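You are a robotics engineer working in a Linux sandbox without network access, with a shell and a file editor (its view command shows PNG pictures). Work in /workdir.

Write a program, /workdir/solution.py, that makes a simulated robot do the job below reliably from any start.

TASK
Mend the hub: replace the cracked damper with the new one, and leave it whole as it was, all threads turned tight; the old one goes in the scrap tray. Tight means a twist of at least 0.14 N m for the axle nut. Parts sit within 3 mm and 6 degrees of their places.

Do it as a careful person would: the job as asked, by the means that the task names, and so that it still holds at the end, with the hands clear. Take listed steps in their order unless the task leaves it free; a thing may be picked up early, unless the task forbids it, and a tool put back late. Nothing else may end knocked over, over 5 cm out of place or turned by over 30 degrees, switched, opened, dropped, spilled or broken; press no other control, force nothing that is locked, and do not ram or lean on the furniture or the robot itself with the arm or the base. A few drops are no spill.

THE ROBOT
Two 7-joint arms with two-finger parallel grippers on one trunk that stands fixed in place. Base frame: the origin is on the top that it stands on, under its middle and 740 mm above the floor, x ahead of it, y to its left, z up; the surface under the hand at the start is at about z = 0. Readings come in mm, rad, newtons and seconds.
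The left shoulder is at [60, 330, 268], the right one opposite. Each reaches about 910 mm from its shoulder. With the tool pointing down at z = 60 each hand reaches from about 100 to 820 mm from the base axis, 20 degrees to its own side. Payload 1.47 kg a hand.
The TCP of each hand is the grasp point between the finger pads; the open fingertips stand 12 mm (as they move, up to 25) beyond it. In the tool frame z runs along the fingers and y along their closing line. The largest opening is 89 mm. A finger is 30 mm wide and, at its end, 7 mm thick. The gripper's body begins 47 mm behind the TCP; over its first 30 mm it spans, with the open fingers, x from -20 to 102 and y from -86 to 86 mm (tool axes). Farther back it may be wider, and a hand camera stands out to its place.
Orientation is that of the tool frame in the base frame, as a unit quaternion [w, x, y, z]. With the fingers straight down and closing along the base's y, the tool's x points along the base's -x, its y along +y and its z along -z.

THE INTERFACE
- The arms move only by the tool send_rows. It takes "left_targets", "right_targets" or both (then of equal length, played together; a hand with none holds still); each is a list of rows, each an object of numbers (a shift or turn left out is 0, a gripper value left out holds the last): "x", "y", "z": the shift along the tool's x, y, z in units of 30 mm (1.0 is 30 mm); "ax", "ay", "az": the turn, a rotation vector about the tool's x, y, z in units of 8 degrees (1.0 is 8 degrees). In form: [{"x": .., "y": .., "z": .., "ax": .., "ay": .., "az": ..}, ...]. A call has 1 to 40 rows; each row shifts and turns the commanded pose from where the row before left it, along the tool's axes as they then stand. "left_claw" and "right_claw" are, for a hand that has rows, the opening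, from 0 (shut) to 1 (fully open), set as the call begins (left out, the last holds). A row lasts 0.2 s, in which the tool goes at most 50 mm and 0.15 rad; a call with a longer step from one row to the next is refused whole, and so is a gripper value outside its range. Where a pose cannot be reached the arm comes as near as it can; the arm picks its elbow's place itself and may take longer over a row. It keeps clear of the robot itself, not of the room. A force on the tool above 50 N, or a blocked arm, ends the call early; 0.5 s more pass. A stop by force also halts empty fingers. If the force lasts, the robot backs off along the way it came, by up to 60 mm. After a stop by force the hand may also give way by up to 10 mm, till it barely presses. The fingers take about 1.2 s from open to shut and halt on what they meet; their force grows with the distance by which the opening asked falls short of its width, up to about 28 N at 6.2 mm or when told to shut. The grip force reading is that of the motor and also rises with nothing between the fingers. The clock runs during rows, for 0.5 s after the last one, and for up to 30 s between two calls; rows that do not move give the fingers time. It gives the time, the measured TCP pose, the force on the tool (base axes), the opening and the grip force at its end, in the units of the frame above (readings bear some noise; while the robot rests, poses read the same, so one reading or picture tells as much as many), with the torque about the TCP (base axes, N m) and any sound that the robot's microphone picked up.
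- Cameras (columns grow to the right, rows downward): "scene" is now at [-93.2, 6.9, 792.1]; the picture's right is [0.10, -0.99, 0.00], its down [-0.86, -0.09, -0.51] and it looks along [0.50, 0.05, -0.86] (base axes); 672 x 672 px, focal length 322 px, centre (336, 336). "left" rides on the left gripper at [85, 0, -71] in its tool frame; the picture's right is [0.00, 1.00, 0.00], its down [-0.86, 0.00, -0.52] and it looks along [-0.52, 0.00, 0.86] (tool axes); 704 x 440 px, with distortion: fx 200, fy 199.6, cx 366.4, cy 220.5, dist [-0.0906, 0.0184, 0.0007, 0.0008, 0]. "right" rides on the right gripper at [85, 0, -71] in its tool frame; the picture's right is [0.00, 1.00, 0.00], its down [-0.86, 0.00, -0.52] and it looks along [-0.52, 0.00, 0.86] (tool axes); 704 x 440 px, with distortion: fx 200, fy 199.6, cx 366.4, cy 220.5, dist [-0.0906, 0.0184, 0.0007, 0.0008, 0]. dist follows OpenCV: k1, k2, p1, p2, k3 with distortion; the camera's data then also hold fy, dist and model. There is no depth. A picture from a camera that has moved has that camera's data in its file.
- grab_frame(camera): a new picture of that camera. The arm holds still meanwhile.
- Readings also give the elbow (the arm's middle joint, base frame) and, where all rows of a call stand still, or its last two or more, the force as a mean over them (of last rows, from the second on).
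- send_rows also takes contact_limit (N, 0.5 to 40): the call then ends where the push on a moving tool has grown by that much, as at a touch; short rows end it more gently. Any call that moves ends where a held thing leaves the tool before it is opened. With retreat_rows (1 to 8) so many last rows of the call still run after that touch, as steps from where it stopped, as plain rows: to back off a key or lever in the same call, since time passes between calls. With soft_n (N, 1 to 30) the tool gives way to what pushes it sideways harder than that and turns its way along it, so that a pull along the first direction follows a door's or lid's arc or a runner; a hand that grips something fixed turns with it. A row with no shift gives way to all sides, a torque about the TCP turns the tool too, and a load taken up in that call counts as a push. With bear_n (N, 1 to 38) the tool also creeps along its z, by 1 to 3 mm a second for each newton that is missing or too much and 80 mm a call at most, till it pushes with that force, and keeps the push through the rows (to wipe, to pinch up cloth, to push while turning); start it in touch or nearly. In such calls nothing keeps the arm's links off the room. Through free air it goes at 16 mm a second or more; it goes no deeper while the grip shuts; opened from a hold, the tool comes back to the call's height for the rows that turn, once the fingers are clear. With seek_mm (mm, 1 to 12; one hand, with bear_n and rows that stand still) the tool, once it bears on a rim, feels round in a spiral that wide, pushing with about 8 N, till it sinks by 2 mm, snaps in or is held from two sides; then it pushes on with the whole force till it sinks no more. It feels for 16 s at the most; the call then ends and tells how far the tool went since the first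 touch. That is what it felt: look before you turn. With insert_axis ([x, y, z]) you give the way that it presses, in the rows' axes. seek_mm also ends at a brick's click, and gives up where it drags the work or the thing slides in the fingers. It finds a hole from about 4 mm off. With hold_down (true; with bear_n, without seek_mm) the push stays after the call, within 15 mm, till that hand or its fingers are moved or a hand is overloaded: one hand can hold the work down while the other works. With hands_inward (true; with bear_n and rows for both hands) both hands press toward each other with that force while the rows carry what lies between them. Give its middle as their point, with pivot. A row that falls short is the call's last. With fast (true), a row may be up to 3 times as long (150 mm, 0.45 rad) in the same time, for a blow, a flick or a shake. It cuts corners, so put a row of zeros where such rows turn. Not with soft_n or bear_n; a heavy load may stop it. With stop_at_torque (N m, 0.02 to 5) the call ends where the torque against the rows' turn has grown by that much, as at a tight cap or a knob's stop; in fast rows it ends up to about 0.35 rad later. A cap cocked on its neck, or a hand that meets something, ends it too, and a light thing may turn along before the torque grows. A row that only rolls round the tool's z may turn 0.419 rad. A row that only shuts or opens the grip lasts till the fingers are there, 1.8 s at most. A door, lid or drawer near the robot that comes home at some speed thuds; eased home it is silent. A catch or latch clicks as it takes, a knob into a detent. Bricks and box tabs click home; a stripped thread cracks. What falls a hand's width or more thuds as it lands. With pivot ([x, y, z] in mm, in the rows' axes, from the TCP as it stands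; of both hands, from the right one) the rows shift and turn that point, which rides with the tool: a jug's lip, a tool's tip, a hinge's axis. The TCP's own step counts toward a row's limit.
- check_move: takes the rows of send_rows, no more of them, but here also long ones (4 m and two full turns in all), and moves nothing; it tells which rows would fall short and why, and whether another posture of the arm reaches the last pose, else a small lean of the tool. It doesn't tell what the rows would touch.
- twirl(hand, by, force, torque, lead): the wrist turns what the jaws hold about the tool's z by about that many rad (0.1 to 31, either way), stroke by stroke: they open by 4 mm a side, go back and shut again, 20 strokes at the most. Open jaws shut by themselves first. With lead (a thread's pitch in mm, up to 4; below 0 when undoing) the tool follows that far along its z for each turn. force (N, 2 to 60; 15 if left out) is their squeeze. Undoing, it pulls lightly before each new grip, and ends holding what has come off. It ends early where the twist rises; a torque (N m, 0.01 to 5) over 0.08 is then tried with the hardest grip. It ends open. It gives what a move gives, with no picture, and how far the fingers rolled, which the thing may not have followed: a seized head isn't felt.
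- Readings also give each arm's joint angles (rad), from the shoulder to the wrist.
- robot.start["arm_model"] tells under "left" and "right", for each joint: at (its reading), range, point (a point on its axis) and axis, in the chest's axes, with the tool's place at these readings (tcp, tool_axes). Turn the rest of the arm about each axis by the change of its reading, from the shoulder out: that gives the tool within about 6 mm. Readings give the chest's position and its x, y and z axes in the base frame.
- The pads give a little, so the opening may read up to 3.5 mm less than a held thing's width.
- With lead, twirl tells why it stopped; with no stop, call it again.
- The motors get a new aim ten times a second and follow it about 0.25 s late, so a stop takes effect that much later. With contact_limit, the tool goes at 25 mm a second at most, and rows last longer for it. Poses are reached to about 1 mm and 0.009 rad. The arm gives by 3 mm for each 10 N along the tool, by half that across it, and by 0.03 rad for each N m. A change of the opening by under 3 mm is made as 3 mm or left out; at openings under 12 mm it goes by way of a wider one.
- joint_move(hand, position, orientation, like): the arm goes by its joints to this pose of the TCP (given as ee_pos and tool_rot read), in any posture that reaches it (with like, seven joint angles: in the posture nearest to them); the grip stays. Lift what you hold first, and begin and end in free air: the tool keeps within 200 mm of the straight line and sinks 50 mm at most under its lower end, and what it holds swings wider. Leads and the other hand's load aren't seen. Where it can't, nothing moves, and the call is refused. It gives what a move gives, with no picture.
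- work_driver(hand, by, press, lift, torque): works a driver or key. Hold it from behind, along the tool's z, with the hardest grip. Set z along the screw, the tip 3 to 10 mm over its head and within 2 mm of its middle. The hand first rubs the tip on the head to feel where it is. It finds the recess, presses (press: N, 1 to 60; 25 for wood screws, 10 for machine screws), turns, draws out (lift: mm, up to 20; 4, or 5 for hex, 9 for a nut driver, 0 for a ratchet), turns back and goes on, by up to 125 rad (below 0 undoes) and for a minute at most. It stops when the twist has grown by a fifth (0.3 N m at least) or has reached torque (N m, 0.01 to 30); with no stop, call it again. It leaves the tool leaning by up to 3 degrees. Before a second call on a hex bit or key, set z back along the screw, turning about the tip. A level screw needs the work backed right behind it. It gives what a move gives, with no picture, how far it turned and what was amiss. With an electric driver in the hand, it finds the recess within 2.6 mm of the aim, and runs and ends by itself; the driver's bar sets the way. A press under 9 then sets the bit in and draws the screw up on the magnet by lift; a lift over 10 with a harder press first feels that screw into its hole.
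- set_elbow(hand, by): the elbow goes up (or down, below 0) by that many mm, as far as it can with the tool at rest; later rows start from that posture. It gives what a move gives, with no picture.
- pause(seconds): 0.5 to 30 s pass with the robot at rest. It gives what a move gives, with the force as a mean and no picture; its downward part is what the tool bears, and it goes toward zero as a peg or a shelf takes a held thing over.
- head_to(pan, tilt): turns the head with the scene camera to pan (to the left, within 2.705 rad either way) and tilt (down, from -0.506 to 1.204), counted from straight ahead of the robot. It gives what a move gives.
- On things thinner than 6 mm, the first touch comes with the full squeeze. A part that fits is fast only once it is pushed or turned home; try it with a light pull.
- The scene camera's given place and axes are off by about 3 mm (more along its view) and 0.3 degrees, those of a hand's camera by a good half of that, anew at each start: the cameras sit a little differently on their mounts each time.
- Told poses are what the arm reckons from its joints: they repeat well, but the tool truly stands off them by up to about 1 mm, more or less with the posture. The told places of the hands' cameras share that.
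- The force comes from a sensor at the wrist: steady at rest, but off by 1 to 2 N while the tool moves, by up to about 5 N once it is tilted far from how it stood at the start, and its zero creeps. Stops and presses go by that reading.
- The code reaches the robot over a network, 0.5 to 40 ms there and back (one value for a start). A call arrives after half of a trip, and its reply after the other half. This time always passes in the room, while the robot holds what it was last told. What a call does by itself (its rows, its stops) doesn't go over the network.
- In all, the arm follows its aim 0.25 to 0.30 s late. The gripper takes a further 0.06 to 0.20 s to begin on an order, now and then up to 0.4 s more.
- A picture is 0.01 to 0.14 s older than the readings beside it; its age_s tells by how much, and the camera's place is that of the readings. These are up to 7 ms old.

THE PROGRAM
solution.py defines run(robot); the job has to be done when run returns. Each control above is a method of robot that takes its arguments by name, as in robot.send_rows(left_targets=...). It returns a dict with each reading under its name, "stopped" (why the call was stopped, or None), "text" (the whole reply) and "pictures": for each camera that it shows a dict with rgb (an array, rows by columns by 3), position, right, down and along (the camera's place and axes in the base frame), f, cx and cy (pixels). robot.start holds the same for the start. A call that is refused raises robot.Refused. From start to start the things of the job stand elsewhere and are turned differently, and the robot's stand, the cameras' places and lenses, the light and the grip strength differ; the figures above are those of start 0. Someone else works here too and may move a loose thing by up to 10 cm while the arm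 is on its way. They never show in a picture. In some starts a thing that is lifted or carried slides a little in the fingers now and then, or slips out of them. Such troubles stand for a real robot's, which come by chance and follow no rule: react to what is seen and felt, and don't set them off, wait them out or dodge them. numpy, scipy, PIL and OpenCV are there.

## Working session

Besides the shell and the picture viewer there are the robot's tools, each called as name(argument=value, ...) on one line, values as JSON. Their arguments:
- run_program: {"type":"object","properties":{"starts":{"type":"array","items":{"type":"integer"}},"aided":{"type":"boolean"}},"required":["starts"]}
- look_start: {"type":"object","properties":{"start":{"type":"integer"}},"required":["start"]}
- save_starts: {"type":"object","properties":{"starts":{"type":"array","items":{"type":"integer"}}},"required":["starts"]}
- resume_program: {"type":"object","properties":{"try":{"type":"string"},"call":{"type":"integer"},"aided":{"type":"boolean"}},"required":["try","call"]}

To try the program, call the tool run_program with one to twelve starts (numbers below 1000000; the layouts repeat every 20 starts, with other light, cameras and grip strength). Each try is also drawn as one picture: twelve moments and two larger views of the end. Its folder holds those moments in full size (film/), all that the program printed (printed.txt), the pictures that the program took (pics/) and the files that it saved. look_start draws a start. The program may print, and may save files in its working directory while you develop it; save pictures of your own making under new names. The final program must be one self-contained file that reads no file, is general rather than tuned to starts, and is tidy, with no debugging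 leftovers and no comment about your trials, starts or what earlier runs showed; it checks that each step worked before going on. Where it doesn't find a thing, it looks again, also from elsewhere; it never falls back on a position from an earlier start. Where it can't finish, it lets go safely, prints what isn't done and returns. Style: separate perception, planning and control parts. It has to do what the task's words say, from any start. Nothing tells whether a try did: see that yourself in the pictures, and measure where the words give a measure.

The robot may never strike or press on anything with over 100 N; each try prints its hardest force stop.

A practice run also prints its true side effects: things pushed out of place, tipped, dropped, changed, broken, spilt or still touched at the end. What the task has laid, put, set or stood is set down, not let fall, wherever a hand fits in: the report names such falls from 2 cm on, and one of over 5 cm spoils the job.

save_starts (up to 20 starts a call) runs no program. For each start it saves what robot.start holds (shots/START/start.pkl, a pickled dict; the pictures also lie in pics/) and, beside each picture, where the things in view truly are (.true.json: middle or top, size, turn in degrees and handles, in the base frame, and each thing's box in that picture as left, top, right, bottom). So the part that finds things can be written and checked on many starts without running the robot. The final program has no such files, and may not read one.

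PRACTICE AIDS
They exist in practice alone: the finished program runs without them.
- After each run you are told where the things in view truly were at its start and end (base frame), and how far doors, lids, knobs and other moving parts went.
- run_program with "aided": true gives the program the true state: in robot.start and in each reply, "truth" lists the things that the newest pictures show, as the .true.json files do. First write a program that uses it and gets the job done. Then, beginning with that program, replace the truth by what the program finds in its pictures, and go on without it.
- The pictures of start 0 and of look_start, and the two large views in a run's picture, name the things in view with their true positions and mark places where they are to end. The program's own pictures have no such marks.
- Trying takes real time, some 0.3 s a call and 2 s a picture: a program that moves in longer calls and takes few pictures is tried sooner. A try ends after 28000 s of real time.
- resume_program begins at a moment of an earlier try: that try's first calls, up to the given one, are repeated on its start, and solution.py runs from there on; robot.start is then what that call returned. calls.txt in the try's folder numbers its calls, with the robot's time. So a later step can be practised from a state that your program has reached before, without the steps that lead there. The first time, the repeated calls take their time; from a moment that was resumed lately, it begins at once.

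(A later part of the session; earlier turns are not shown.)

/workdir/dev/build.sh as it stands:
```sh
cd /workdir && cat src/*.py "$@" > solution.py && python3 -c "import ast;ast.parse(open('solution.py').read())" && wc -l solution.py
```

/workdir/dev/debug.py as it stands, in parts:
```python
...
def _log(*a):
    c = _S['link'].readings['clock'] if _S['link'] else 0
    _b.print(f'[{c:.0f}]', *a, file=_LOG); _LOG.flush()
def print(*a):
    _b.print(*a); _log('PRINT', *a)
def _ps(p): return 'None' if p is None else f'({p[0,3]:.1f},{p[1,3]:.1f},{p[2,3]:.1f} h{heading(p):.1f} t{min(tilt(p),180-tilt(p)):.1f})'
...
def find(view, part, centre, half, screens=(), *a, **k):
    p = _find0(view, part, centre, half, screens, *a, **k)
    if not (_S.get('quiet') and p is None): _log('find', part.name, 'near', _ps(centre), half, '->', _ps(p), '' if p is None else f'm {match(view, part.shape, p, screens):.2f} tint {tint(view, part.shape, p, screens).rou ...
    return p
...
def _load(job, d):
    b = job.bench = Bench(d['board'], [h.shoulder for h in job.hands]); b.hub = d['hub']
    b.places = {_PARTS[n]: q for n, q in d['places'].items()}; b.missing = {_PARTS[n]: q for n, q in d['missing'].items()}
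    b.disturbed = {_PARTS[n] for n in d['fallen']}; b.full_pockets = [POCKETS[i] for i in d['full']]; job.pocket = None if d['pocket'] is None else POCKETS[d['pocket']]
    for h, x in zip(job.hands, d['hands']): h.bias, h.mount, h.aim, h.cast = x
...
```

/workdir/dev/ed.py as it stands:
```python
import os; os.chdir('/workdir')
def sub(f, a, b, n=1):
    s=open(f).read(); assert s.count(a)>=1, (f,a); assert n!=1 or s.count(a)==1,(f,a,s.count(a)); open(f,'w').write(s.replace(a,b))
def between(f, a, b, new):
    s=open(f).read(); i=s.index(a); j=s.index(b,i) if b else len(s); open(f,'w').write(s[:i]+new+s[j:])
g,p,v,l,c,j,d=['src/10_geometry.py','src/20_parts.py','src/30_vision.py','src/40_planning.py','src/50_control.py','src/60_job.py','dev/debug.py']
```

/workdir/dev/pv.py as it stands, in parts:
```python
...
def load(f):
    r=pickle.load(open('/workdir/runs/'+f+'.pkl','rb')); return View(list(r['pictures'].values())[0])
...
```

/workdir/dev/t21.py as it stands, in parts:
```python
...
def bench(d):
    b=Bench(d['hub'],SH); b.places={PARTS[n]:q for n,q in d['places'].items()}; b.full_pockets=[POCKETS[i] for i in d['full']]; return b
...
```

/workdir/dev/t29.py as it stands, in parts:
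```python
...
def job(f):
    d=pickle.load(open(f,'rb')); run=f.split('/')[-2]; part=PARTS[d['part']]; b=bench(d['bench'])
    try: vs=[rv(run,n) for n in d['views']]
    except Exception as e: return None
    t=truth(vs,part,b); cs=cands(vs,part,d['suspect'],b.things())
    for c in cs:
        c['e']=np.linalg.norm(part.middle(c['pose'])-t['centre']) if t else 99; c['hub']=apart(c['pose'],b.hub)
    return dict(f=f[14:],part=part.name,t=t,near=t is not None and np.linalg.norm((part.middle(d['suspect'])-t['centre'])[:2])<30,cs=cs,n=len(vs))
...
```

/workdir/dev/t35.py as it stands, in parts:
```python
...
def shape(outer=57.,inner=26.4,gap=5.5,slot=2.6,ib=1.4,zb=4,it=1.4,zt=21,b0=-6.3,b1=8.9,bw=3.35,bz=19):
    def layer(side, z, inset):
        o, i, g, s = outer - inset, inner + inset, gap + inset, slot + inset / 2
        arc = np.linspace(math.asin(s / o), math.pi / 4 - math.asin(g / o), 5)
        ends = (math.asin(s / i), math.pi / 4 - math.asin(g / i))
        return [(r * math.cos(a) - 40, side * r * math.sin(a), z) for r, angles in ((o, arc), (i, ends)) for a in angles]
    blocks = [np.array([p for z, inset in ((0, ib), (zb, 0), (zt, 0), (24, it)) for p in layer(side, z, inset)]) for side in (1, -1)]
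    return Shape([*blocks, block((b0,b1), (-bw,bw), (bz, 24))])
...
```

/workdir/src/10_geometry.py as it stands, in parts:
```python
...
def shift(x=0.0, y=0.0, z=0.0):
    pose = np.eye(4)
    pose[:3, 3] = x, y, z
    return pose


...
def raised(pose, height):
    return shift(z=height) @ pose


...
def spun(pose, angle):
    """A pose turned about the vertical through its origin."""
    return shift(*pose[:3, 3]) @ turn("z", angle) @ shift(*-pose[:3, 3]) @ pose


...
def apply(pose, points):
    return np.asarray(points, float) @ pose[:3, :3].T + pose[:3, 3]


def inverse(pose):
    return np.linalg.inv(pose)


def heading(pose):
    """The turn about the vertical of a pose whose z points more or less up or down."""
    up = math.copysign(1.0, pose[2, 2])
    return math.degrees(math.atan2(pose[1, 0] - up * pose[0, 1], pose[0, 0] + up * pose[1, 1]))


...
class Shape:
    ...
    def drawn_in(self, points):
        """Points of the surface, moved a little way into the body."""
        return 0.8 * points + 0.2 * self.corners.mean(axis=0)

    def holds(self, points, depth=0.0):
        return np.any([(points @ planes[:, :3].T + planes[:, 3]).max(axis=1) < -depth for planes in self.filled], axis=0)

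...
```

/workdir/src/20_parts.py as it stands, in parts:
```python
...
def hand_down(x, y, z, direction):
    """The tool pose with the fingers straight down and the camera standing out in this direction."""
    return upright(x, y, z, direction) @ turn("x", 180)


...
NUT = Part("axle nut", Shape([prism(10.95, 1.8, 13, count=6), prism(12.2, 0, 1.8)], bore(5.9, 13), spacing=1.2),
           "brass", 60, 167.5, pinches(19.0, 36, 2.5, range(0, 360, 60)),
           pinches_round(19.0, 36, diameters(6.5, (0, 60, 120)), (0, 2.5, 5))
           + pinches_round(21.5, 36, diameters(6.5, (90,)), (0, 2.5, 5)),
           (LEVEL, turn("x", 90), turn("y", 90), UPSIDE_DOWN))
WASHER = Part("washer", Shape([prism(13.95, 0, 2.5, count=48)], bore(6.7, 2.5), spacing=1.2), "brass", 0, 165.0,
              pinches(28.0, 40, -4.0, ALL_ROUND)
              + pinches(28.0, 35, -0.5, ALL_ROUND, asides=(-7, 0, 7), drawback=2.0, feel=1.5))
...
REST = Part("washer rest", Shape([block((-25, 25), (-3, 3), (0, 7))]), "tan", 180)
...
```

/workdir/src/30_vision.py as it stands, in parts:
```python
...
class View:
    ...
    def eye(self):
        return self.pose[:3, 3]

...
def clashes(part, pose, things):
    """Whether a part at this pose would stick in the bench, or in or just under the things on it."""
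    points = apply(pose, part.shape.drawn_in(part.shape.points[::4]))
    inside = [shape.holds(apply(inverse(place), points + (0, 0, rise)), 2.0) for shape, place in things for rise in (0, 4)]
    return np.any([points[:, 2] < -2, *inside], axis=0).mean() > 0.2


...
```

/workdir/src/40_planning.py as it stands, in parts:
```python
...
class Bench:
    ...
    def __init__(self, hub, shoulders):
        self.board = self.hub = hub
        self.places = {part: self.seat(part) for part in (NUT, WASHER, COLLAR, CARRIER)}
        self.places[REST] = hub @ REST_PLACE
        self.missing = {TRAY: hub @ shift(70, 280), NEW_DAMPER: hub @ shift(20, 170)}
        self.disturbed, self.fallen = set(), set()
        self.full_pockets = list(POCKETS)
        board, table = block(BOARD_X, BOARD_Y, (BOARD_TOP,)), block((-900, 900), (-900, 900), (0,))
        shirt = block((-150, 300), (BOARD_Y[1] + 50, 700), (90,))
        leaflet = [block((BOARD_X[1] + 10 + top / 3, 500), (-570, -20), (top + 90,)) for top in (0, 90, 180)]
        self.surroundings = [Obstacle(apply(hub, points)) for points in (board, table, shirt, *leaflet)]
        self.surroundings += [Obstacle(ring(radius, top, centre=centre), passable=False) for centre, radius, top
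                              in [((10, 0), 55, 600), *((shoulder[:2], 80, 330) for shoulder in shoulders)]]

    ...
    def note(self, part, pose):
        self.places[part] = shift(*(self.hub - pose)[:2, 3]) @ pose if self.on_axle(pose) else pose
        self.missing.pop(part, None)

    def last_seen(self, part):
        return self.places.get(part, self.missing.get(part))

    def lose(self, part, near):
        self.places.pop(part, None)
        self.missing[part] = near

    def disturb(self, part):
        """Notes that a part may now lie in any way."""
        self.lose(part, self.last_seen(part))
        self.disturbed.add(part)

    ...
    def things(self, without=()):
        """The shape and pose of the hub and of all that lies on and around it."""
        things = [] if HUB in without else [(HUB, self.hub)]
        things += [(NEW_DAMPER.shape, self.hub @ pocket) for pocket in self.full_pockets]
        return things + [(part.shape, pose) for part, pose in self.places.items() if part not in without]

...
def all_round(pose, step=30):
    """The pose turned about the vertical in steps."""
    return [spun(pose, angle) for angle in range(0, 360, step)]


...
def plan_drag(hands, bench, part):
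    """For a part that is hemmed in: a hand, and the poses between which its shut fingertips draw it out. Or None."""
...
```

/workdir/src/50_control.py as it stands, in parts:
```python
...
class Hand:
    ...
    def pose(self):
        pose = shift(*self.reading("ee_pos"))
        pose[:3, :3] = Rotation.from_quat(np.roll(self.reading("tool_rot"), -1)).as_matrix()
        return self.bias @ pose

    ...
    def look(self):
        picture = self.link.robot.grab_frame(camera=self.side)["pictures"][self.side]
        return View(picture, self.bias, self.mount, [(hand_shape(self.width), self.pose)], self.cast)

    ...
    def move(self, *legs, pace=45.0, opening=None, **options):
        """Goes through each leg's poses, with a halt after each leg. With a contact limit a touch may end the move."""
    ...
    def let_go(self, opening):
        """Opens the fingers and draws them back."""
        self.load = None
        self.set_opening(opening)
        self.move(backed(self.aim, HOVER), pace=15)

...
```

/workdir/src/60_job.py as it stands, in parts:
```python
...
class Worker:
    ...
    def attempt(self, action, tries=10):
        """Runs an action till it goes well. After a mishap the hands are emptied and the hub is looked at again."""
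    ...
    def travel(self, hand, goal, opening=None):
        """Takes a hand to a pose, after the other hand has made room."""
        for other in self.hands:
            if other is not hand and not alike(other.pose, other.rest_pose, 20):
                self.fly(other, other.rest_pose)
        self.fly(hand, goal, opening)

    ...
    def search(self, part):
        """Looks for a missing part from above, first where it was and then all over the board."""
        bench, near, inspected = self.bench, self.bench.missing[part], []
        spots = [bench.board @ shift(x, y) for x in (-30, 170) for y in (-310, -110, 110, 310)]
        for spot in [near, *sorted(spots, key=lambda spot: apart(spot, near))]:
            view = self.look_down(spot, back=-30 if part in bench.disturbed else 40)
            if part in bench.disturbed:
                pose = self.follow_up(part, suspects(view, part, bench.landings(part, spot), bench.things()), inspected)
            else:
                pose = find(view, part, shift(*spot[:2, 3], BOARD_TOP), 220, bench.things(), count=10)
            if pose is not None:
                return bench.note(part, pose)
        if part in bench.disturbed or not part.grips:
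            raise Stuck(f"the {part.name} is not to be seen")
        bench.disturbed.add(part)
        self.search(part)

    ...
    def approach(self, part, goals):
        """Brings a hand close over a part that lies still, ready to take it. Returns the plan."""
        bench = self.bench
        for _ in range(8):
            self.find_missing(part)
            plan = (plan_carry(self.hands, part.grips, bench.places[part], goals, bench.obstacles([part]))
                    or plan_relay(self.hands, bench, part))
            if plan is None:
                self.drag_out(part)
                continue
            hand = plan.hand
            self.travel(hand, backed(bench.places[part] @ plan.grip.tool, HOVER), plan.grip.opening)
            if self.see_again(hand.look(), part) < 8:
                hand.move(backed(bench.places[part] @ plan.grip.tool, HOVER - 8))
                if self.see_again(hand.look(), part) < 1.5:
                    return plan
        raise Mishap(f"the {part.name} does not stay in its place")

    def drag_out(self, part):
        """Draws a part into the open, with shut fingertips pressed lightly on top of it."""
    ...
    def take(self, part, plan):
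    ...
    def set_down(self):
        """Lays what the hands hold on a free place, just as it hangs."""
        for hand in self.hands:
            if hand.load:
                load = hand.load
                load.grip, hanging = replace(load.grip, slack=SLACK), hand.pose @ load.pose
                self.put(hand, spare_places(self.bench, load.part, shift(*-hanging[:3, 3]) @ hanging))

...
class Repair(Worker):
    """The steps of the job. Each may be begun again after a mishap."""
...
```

```bash
cd /workdir; grep -E "hub |suspects|locate|PRINT|find|confirm|held|claw': 0.0" runs/034_start15/log.txt | head -24 | sed -E 's/Tz.* w/w/; s/ J .*//' | cut -c1-190; grep -E "fell short" -B2 runs/034_start15/log.txt | head -8 | cut -c1-220
```

```text
[1288] PRINT Mishap: the right hand did not get to its goal: it fell short.
[1294] hub True None  [([284.0, -155.0], -90.0)]
[1297] suspects washer 5 ['(328.4,-484.8,13.3 h0.1 t3.8)'] TRUE 332,-484,19/20 h-120 t0 3s
[1312] locate washer lead [ 328. -485.   15.] (331.5,-484.2,19.0 h-1.0 t0.0) mid [ 331.5 -484.2   20.3] up [-0.  0.  1.] tilt 0 m 0.88 TRUE 332,-484,19/20 h-120 t0 2s
[1318] find washer near (331.5,-484.2,19.0 h-1.0 t0.0) 30 -> (331.5,-484.1,19.0 h-1.0 t0.0) m 0.90 tint [0.13 0.6 ] TRUE 332,-484,19/20 h-120 t0
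[1318] find washer near (331.5,-484.1,19.0 h-1.0 t0.0) 30 -> (331.4,-484.2,19.0 h-0.9 t0.0) m 0.92 tint [0.15 0.61] TRUE 332,-484,19/20 h-120 t0
[1322]    . send_ r 1 {'right_claw': 0.0} (332.5,-483.0,39.3 h-0.9 t0.2) F [-0.5, 0.3, 0.1] w 27.7
[1328] held washer exp (284.3,-154.8,199.5 h0.8 t0.2) -> (284.5,-154.6,199.5 h0.8 t0.2) m 0.71 TRUE 285,-154,200/201 h-119 t0
[1328] hub True None  [([284.0, -155.0], -90.0)]
[1335] hub True None  [([284.0, -155.0], -90.0)]
[1335] confirm washer near (283.5,-155.9,165.0 h1.0 t0.0) -> None m -0.19 tint [-0.01 -0.05] TRUE 285,-155,106/107 h-121 t0
[1335] PRINT Mishap: the washer does not lie as it was put.
[1339] hub True None  [([284.0, -155.0], -90.0)]
[1342] suspects washer 1 ['(300.7,-146.1,144.3 h70.6 t56.9)'] TRUE 285,-155,106/107 h-121 t0 3s
[1357] locate washer lead [ 301. -145.  145.] None  TRUE 285,-155,106/107 h-121 t0 1s
[1363] suspects washer 2 ['(303.7,-118.9,143.0 h96.1 t61.2)'] TRUE 285,-155,106/107 h-121 t0 3s
[1380] locate washer lead [ 304. -118.  144.] None  TRUE 285,-155,106/107 h-121 t0 1s
[1402] locate washer lead [ 309. -335.   20.] None  TRUE 285,-155,106/107 h-121 t0 1s
[1410] suspects washer 2 ['(287.2,-126.6,130.9 h1.1 t1.0)'] TRUE 285,-155,106/107 h-121 t0 2s
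[1427] locate washer lead [ 287. -127.  132.] None  TRUE 285,-155,106/107 h-121 t0 1s
[1434] suspects washer 5 ['(564.9,-265.6,23.9 h179.8 t69.9)'] TRUE 285,-155,106/107 h-121 t0 3s
[1458] locate washer lead [ 318. -170.  133.] None  TRUE 285,-155,106/107 h-121 t0 1s
[1467] suspects washer 0 [] TRUE 285,-155,106/107 h-121 t0 2s
[1473] suspects washer 2 ['(334.7,-302.9,11.3 h0.0 t0.8)'] TRUE 285,-155,106/107 h-121 t0 2s
[0] saved state at call 420 step 10
[1288]    . send_ r 13 {'right_claw': 1.0} (412.9,-468.2,396.9 h-59.9 t20.2) F [-0.1, 0.5, 0.4] Tz -0.01 w 88.5 J -0.3 -0.2 0.1 1.8 -0.3 1.7 0.8 ez 565  
[1288] PRINT Mishap: the right hand did not get to its goal: it fell short.
--
[1482] look 33 right (335.3,-303.0,62.2 h59.9 t0.1)
[1486]    . send_ r 16 {'right_claw': 1.0} (335.7,-305.6,74.2 h148.9 t3.2) F [-17.9, -8.3, 41.5] Tz -0.54 w 90.5 J 0.8 -0.4 -0.7 2.9 -0.5 0.7 -2.1 ez 550  
[1486] PRINT Mishap: the right hand did not get to its goal: it fell short.
[1488]    . send_ r 11 {'right_claw': 1.0} (279.8,-245.8,213.5 h90.9 t2.9) F [-0.8, 0.0, 0.2] Tz -0.02 w 88.9 J 0.5 -0.9 -0.2 2.8 -0.1 1.2 -1.1 ez 487  
```

```bash
cd /workdir; cat dev/t27.py | head -30; python3 - <<'EOF'
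import sys; sys.argv=['x']
exec(open('/workdir/dev/t21.py').read().split("if __name__")[0])
d=pickle.load(open('runs/031_start44/loc069.pkl','rb')); b=bench(d['bench'])
print({p.name:q[:3,3].round(1) for p,q in b.places.items()}, d['result'][:3,3])
P=d['result']; pts=apply(P,WASHER.shape.drawn_in(WASHER.shape.points[::4]))
for rise in (0,4,6,8): print(rise, NUT.shape.holds(apply(inverse(b.places[NUT]),pts+(0,0,rise)),2.0).mean(), NUT.shape.holds(apply(inverse(b.places[NUT]),pts+(0,0,rise)),0.5).mean())
EOF
```

```text
exec(open('/workdir/dev/t21.py').read().split("if __name__")[0])
run=sys.argv[1]; ims=[]
for n in map(int,sys.argv[2:]):
    d=pickle.load(open(f'/workdir/runs/{run}/loc{n:03d}.pkl','rb')); b=bench(d['bench']); part=PARTS[d['part']]
    vs=[rv(run,k) for k in d['views']]; t=truth(vs,part,b); things=b.things()
    p=locate(vs,part,d['suspect'],things)
    print(n,'lead',part.middle(d['suspect']).round(),'true',t and (t['centre'],t['tilt'],t['yaw']),'->',None if p is None else (part.middle(p).round(),ps(p),p[2,:3].round(2),[round(match(v.without(things),part.shape,p,things),2) for v in vs]))
    for v in vs: ims.append(draw(v,[(part.shape,p if p is not None else d['suspect'])],size=80,zoom=3,dots=p is not None))
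grid(ims,3,size=300)
{'collar': array([ 234.9, -205. ,  147. ]), 'sprocket carrier': array([ 234.9, -205. ,   92. ]), 'washer rest': array([ 282.8, -536.9,   12. ]), 'axle nut': array([ 396.2, -248.8,   12. ])} [ 396.9  -249.75    9.31]
0 0.0 0.0
4 0.0 0.09523809523809523
6 0.07142857142857142 0.17857142857142858
8 0.14285714285714285 0.17857142857142858
```

```bash
cd /workdir; grep -h "locate washer" runs/0[23]*/log.txt | grep -v None | sed -E 's/.*mid \[(.*)\] up.* tilt ([0-9]+) m ([0-9.]+)(.*)/\3 t\2 \1 \4/' | sort -n | head -14 | cut -c1-100; grep -h "locate washer" runs/0[23]*/log.txt | grep -vc None
```

```text
0.45 t0  396.4 -248.9   11.   TRUE 253,-273,130/132 h24 t180 1s
0.48 t0  396.3 -248.7   11.2  TRUE 253,-273,130/132 h24 t180 1s
0.55 t0  396.9 -249.7   10.6  TRUE 253,-273,130/132 h24 t180 1s
0.69 t0  235.  -205.   166.5  TRUE 234,-205,165/166 h-90 t0 1s
0.86 t0  320.  -395.5   13.8  TRUE 320,-395,12/13 h-118 t0 1s
0.86 t0  323.  -394.8   13.7  TRUE 323,-395,12/13 h-120 t0 1s
0.86 t0  325.6 -395.2   13.6  TRUE 325,-395,12/13 h-118 t0 1s
0.87 t0  229.4 -273.3  131.9  TRUE 229,-273,130/132 h16 t180 1s
0.87 t0  254.  -273.   131.8  TRUE 253,-273,130/132 h24 t180 1s
0.88 t0  331.5 -484.2   20.3  TRUE 332,-484,19/20 h-120 t0 2s
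0.89 t0  334.4 -468.2   13.8  TRUE 335,-468,12/13 h-162 t0 1s
0.90 t0  235.4 -272.9  131.5  TRUE 235,-273,130/132 h22 t180 1s
0.90 t0  334.1 -468.3   13.7  TRUE 335,-468,12/13 h-162 t0 1s
0.90 t0  334.3 -467.8   13.8  TRUE 335,-468,12/13 h-162 t0 1s
57
```

```bash
cd /workdir; python3 - <<'EOF'
exec(open('/workdir/dev/ed.py').read())
sub(v,'''"""Whether a part at this pose would stick in the bench, or in or just under the things on it."""''','''"""Whether a part at this pose would stick in the bench or in the things on it."""''')
sub(v,"inside = [shape.holds(apply(inverse(place), points + (0, 0, rise)), 2.0) for shape, place in things for rise in (0, 4)]",
"inside = [shape.holds(apply(inverse(place), points), 2.0) for shape, place in things]")
sub(l,"        self.disturbed, self.fallen = set(), set()\n","        self.disturbed, self.fallen = set(), set()\n        self.dead_ends = []       # (part, pose) where a part seemed to lie, but could not be got at\n")
sub(j,"        bench, near, inspected = self.bench, self.bench.missing[part], []\n","        bench, near = self.bench, self.bench.missing[part]\n        inspected = [pose for thing, pose in bench.dead_ends if thing is part]\n")
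sub(j,'''        if plan is None:
            self.bench.disturb(part)
''','''        if plan is None:
            self.bench.dead_ends.append((part, self.bench.places[part]))
            self.bench.disturb(part)
''')
EOF
cat > dev/e22.py <<'EOF'

RESUME=('031_start44',268)
def _steps2(self):
    _S['job']=self; _load(self,_S['state'])
    return [('exp', partial(_exp,self))]
Repair.steps=_steps2
def _wt():
    return [(t['centre'],t['tilt']) for t in _S['truth'] if t['name']=='axle washer' and 'centre' in t]
def _exp(job):
    bench=job.bench; hand=job.hands[0]
    bench.note(WASHER, shift(284,-393,12.2)); bench.disturbed.discard(WASHER)
    def refind():
        job.travel(hand, hand_down(*bench.last_seen(WASHER)[:2,3],110,-30), 89)
        p=find(hand.look(),WASHER,shift(*bench.last_seen(WASHER)[:2,3],12),70,bench.things([WASHER])); bench.note(WASHER,p); bench.disturbed.discard(WASHER); return p
    for k in range(4):
        a=refind(); plan=plan_drag(job.hands,bench,WASHER)
        try: job.drag_out(WASHER)
        except Mishap as m: _log('RES mishap',m)
        b=refind(); _log('RES drag', _ps(plan[1]), (plan[2]-plan[1])[:2,3].round(), 'moved', (b-a)[:2,3].round(1))
    for dx,dy in ((0,19),(15,-18.5),(41,0),(30,17)):
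        goal=bench.places[REST]@shift(dx,dy,0)
        try:
            plan=job.approach(WASHER, lambda: all_round(bench.hub@shift(100,-250,12))); job.take(WASHER,plan)
            h=plan.hand; job.travel(h, hand_down(0,0,0,0)@np.eye(4) if 0 else raised(spun(goal,heading(h.pose@h.load.pose)-heading(h.pose)+(90 if dx<40 else 0)),12)@inverse(h.load.pose))
            h.move(raised(h.aim,-14),pace=3,contact_limit=3); h.let_go(33); bench.lose(WASHER,goal); bench.disturbed.add(WASHER)
            h.look(); _log('RES laid',_ps(goal),_wt())
            job.attempt(partial(job.park,WASHER),tries=4); h.look(); _log('RES parked',_wt())
        except (Mishap,Stuck) as m: _log('RES mishap',m); job.set_down()
EOF
sh dev/build.sh dev/debug.py dev/e22.py
```

```text
1808 solution.py
```

resume_program(try="031_start44", call=268, aided=true)

```text
start 44: the program crashed; ended at 858 s after 49 calls; force stops 0; side effects: none; picture: runs/035_start44/film.png
truly, at the start (base frame, mm): damper middle [169.0, -70.0, 24.0], turned 136.0 degrees; damper middle [262.0, -233.0, 100.0], turned -45.0 degrees; damper middle [206.0, -177.0, 100.0], turned 135.0 degrees; sprocket carrier middle [234.0, -205.0, 119.0], turned -90.0 degrees; axle collar middle [234.0, -205.0, 156.0], turned -90.0 degrees; axle washer middle [234.0, -205.0, 166.0], turned -90.0 degrees; axle nut middle [234.0, -205.0, 174.0], turned -90.0 degrees; cracked damper middle [206.0, -233.0, 100.0], turned -135.0 degrees; scrap tray top [322.0, 125.0, 16.0], turned -90.0 degrees; wheel hub middle [234.0, -205.0, 98.0], turned -90.0 degrees; hub leaflet middle [577.0, -513.0, 133.0], turned -91.0 degrees; scrap tray middle [322.0, 125.0, 26.0], turned -90.0 degrees; hub board middle [302.0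, -205.0, 10.0], turned -90.0 degrees
truly, at the end (base frame, mm): damper middle [170.0, -70.0, 24.0], turned 136.0 degrees; damper middle [206.0, -177.0, 100.0], turned 136.0 degrees; sprocket carrier middle [234.0, -205.0, 119.0], turned -89.0 degrees; axle collar middle [234.0, -205.0, 156.0], turned -89.0 degrees; axle washer middle [282.0, -518.0, 17.0], turned -30.0 degrees; axle nut middle [395.0, -249.0, 19.0], turned -180.0 degrees; scrap tray top [322.0, 125.0, 16.0], turned -90.0 degrees; hub leaflet middle [577.0, -513.0, 133.0], turned -91.0 degrees; blue work t-shirt middle [268.0, 343.0, 43.0], its own corners (two of the hem, then the upper outer ends) [[385.0, 309.0, 2.0], [315.0, 450.0, 2.0], [264.0, 421.0, 9.0], [293.0, 301.0, 1.0]], the middle of its top edge [201.0, 447.0, 5.0], 12% lying open; wheel hub middle [234.0, -205.0, 98.0], turned -90.0 degrees; hub board middle [302.0, -205.0, 10.0], turned -90.0 degrees
Traceback (most recent call last):
  File "solution.py", line 1777, in run
    try: _run0(robot)
         ~~~~~^^^^^^^
  File "solution.py", line 1663, in run
    repair.attempt(steps[0][1])
    ~~~~~~~~~~~~~~^^^^^^^^^^^^^
  File "solution.py", line 1282, in attempt
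    return action()
  File "solution.py", line 1807, in _exp
    job.attempt(partial(job.park,WASHER),tries=4); h.look(); _log('RES parked',_wt())
    ~~~~~~~~~~~^^^^^^^^^^^^^^^^^^^^^^^^^^^^^^^^^^
  File "solution.py", line 1282, in attempt
    return action()
  File "solution.py", line 1599, in park
    self.bring(part, lambda: all_round(raised(bench.places[REST], REST.height)), host=REST)
    ~~~~~~~~~~^^^^^^^^^^^^^^^^^^^^^^^^^^^^^^^^^^^^^^^^^^^^^^^^^^^^^^^^^^^^^^^^^^^^^^^^^^^^^
  File "solution.py", line 1423, in bring
    plan = self.approach(part, goals)
  File "solution.py", line 1434, in approach
    self.find_missing(part)
    ~~~~~~~~~~~~~~~~~^^^^^^
  File "solution.py", line 1365, in find_missing
    self.search(part)
    ~~~~~~~~~~~^^^^^^
  File "solution.py", line 1769, in _search
    if part in self.bench.disturbed and not any(h.load for h in self.hands): _save(self, _S['step'])
                                                                                         ~~^^^^^^^^
KeyError: 'step'
```

```bash
cd /workdir; grep -E "RES|PRINT|bear_n|plan |Trace|Error" runs/035_start44/log.txt | sed -E 's/Tz.* w /w /; s/ J .* ez [0-9]+//' | cut -c1-190
```

```text
[788]    . send_ r 12 {'bear_n': 4} (319.5,-373.0,36.4 h-60.1 t20.8) F [-9.3, -6.6, 11.3] w 0.0  
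[792] RES drag (285.1,-391.7,40.2 h-60.0 t20.0) [39. 22.] moved [0.1 0. ]
[804]    . send_ r 12 {'bear_n': 4} (319.7,-371.8,36.4 h-60.3 t20.6) F [-8.1, -6.4, 10.4] w 0.0  
[808] RES drag (285.2,-391.6,40.2 h-60.0 t20.0) [39. 22.] moved [-0.  -0.2]
[819]    . send_ r 12 {'bear_n': 4} (320.5,-371.2,36.2 h-60.0 t20.7) F [-7.7, -6.4, 10.5] w 0.0  
[825] RES drag (285.0,-391.5,40.2 h-60.0 t20.0) [39. 22.] moved [-0.5 -0.5]
[836]    . send_ r 12 {'bear_n': 4} (318.4,-372.6,36.5 h-60.2 t20.8) F [-10.5, -6.2, 12.5] w 0.0  
[841] RES drag (284.7,-391.8,40.2 h-60.0 t20.0) [39. 22.] moved [-0.2 -0. ]
[841] plan (282.9,-392.8,12.0 h0.2 t0.0) ('right', '(282.9,-392.8,36.3 h-29.8 t0.0)', 28.0, 3.37)
[858] RES laid (282.8,-517.9,12.0 h0.0 t0.0) [([282.0, -518.0, 17.0], 15)]
[858] Traceback (most recent call last):
    job.attempt(partial(job.park,WASHER),tries=4); h.look(); _log('RES parked',_wt())
    self.bring(part, lambda: all_round(raised(bench.places[REST], REST.height)), host=REST)
    plan = self.approach(part, goals)
KeyError: 'step'
```

```bash
cd /workdir; sed -i "s/for k in range(4):/_S['step']=2\n    for k in range(0):/" dev/e22.py; sh dev/build.sh dev/debug.py dev/e22.py
```

```text
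1809 solution.py
```

resume_program(try="031_start44", call=268, aided=true)

```text
start 44: the program ran to its end; ended at 970 s after 125 calls; force stops 0; side effects: none; picture: runs/036_start44/film.png
truly, at the start (base frame, mm): damper middle [169.0, -70.0, 24.0], turned 136.0 degrees; damper middle [262.0, -233.0, 100.0], turned -45.0 degrees; damper middle [206.0, -177.0, 100.0], turned 135.0 degrees; sprocket carrier middle [234.0, -205.0, 119.0], turned -90.0 degrees; axle collar middle [234.0, -205.0, 156.0], turned -90.0 degrees; axle washer middle [234.0, -205.0, 166.0], turned -90.0 degrees; axle nut middle [234.0, -205.0, 174.0], turned -90.0 degrees; cracked damper middle [206.0, -233.0, 100.0], turned -135.0 degrees; scrap tray top [322.0, 125.0, 16.0], turned -90.0 degrees; wheel hub middle [234.0, -205.0, 98.0], turned -90.0 degrees; hub leaflet middle [577.0, -513.0, 133.0], turned -91.0 degrees; scrap tray middle [322.0, 125.0, 26.0], turned -90.0 degrees; hub board middle [302.0, -205.0, 10.0], turned -90.0 degrees
truly, at the end (base frame, mm): damper middle [170.0, -70.0, 24.0], turned 136.0 degrees; damper middle [206.0, -177.0, 100.0], turned 136.0 degrees; sprocket carrier middle [234.0, -205.0, 119.0], turned -89.0 degrees; axle collar middle [234.0, -205.0, 156.0], turned -89.0 degrees; axle washer middle [282.0, -535.0, 20.0], turned 110.0 degrees; axle nut middle [395.0, -249.0, 19.0], turned -180.0 degrees; scrap tray top [322.0, 125.0, 16.0], turned -90.0 degrees; blue work t-shirt middle [268.0, 343.0, 43.0], its own corners (two of the hem, then the upper outer ends) [[385.0, 309.0, 2.0], [315.0, 450.0, 2.0], [264.0, 421.0, 9.0], [293.0, 301.0, 1.0]], the middle of its top edge [201.0, 447.0, 5.0], 12%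 lying open; hub leaflet middle [577.0, -513.0, 133.0], turned -91.0 degrees; wheel hub middle [234.0, -205.0, 98.0], turned -90.0 degrees; red bullet plug middle [102.0, 566.0, 6.0], turned 180.0 degrees; hub board middle [302.0, -205.0, 10.0], turned -90.0 degrees
```

```bash
cd /workdir; grep -E "RES|PRINT|bear_n|plan |Trace|Error|claw': 0.0}" runs/036_start44/log.txt | sed -E 's/Tz.* w /w /; s/ J .* ez [0-9]+//' | cut -c1-150
```

```text
[0] plan (284.0,-393.0,12.2 h0.0 t0.0) ('right', '(284.0,-393.0,36.5 h-30.0 t0.0)', 28.0, 3.3)
[783]    . send_ r 1 {'right_claw': 0.0} (284.3,-392.4,37.4 h-29.4 t0.0) F [-1.0, -0.6, 2.6] w 28.0  
[788] RES mishap the washer slipped out of the fingers
[804] plan (283.1,-422.5,12.3 h0.4 t0.0) ('right', '(283.1,-422.5,36.6 h-29.6 t0.0)', 28.0, 3.21)
[814]    . send_ r 1 {'right_claw': 0.0} (283.7,-423.0,37.2 h-29.5 t0.1) F [1.3, 0.0, 1.3] w 27.5  
[825] RES laid (297.8,-555.4,12.0 h0.0 t0.0) [([299.0, -555.0, 13.0], 0)]
[843] plan (298.8,-555.6,12.0 h-0.5 t0.0) ('right', '(298.8,-555.6,36.2 h-90.5 t0.0)', 28.0, 3.82)
[855]    . send_ r 1 {'right_claw': 0.0} (298.4,-556.0,37.0 h-90.2 t0.0) F [-1.1, -0.6, 3.5] w 27.5  
[866] RES parked [([281.0, -535.0, 20.0], 0)]
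[866] plan (282.3,-535.9,19.1 h90.4 t0.0) ('right', '(282.3,-535.9,43.4 h0.4 t0.0)', 28.0, 2.87)
[873]    . send_ r 1 {'right_claw': 0.0} (282.8,-535.7,42.4 h0.8 t0.3) F [-0.1, -1.1, -0.5] w 27.5  
[880] RES laid (323.8,-535.3,12.0 h0.3 t0.0) [([324.0, -536.0, 13.0], 0)]
[895] plan (324.3,-536.0,11.9 h0.0 t0.0) ('right', '(324.3,-536.0,36.2 h0.0 t0.0)', 28.0, 3.08)
[904]    . send_ r 1 {'right_claw': 0.0} (324.5,-536.7,37.1 h0.0 t0.1) F [0.4, -1.8, 1.0] w 27.5  
[914] RES parked [([282.0, -535.0, 20.0], 0)]
[914] plan (282.7,-536.1,19.1 h0.1 t0.0) ('right', '(282.7,-536.1,43.4 h0.1 t0.0)', 28.0, 2.88)
[920]    . send_ r 1 {'right_claw': 0.0} (282.1,-536.6,41.9 h0.3 t0.5) F [0.0, -1.6, -0.4] w 27.5  
[929] RES laid (312.5,-518.6,12.0 h-0.1 t0.0) [([311.0, -519.0, 13.0], 0)]
[948] plan (311.7,-519.1,11.9 h-0.9 t0.0) ('right', '(311.7,-519.1,36.2 h59.1 t0.0)', 28.0, 3.22)
[956]    . send_ r 1 {'right_claw': 0.0} (311.0,-519.3,37.2 h59.5 t0.1) F [-0.8, -0.9, 2.3] w 28.0  
[967] RES parked [([282.0, -535.0, 20.0], 0)]
```

```bash
cd /workdir; rm -rf /tmp/src_036; cp -r src /tmp/src_036; sh dev/build.sh dev/debug.py; df -h /workdir | tail -1
```

```text
1780 solution.py
/dev/vda        252G  9.8G   72G  12% /
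```

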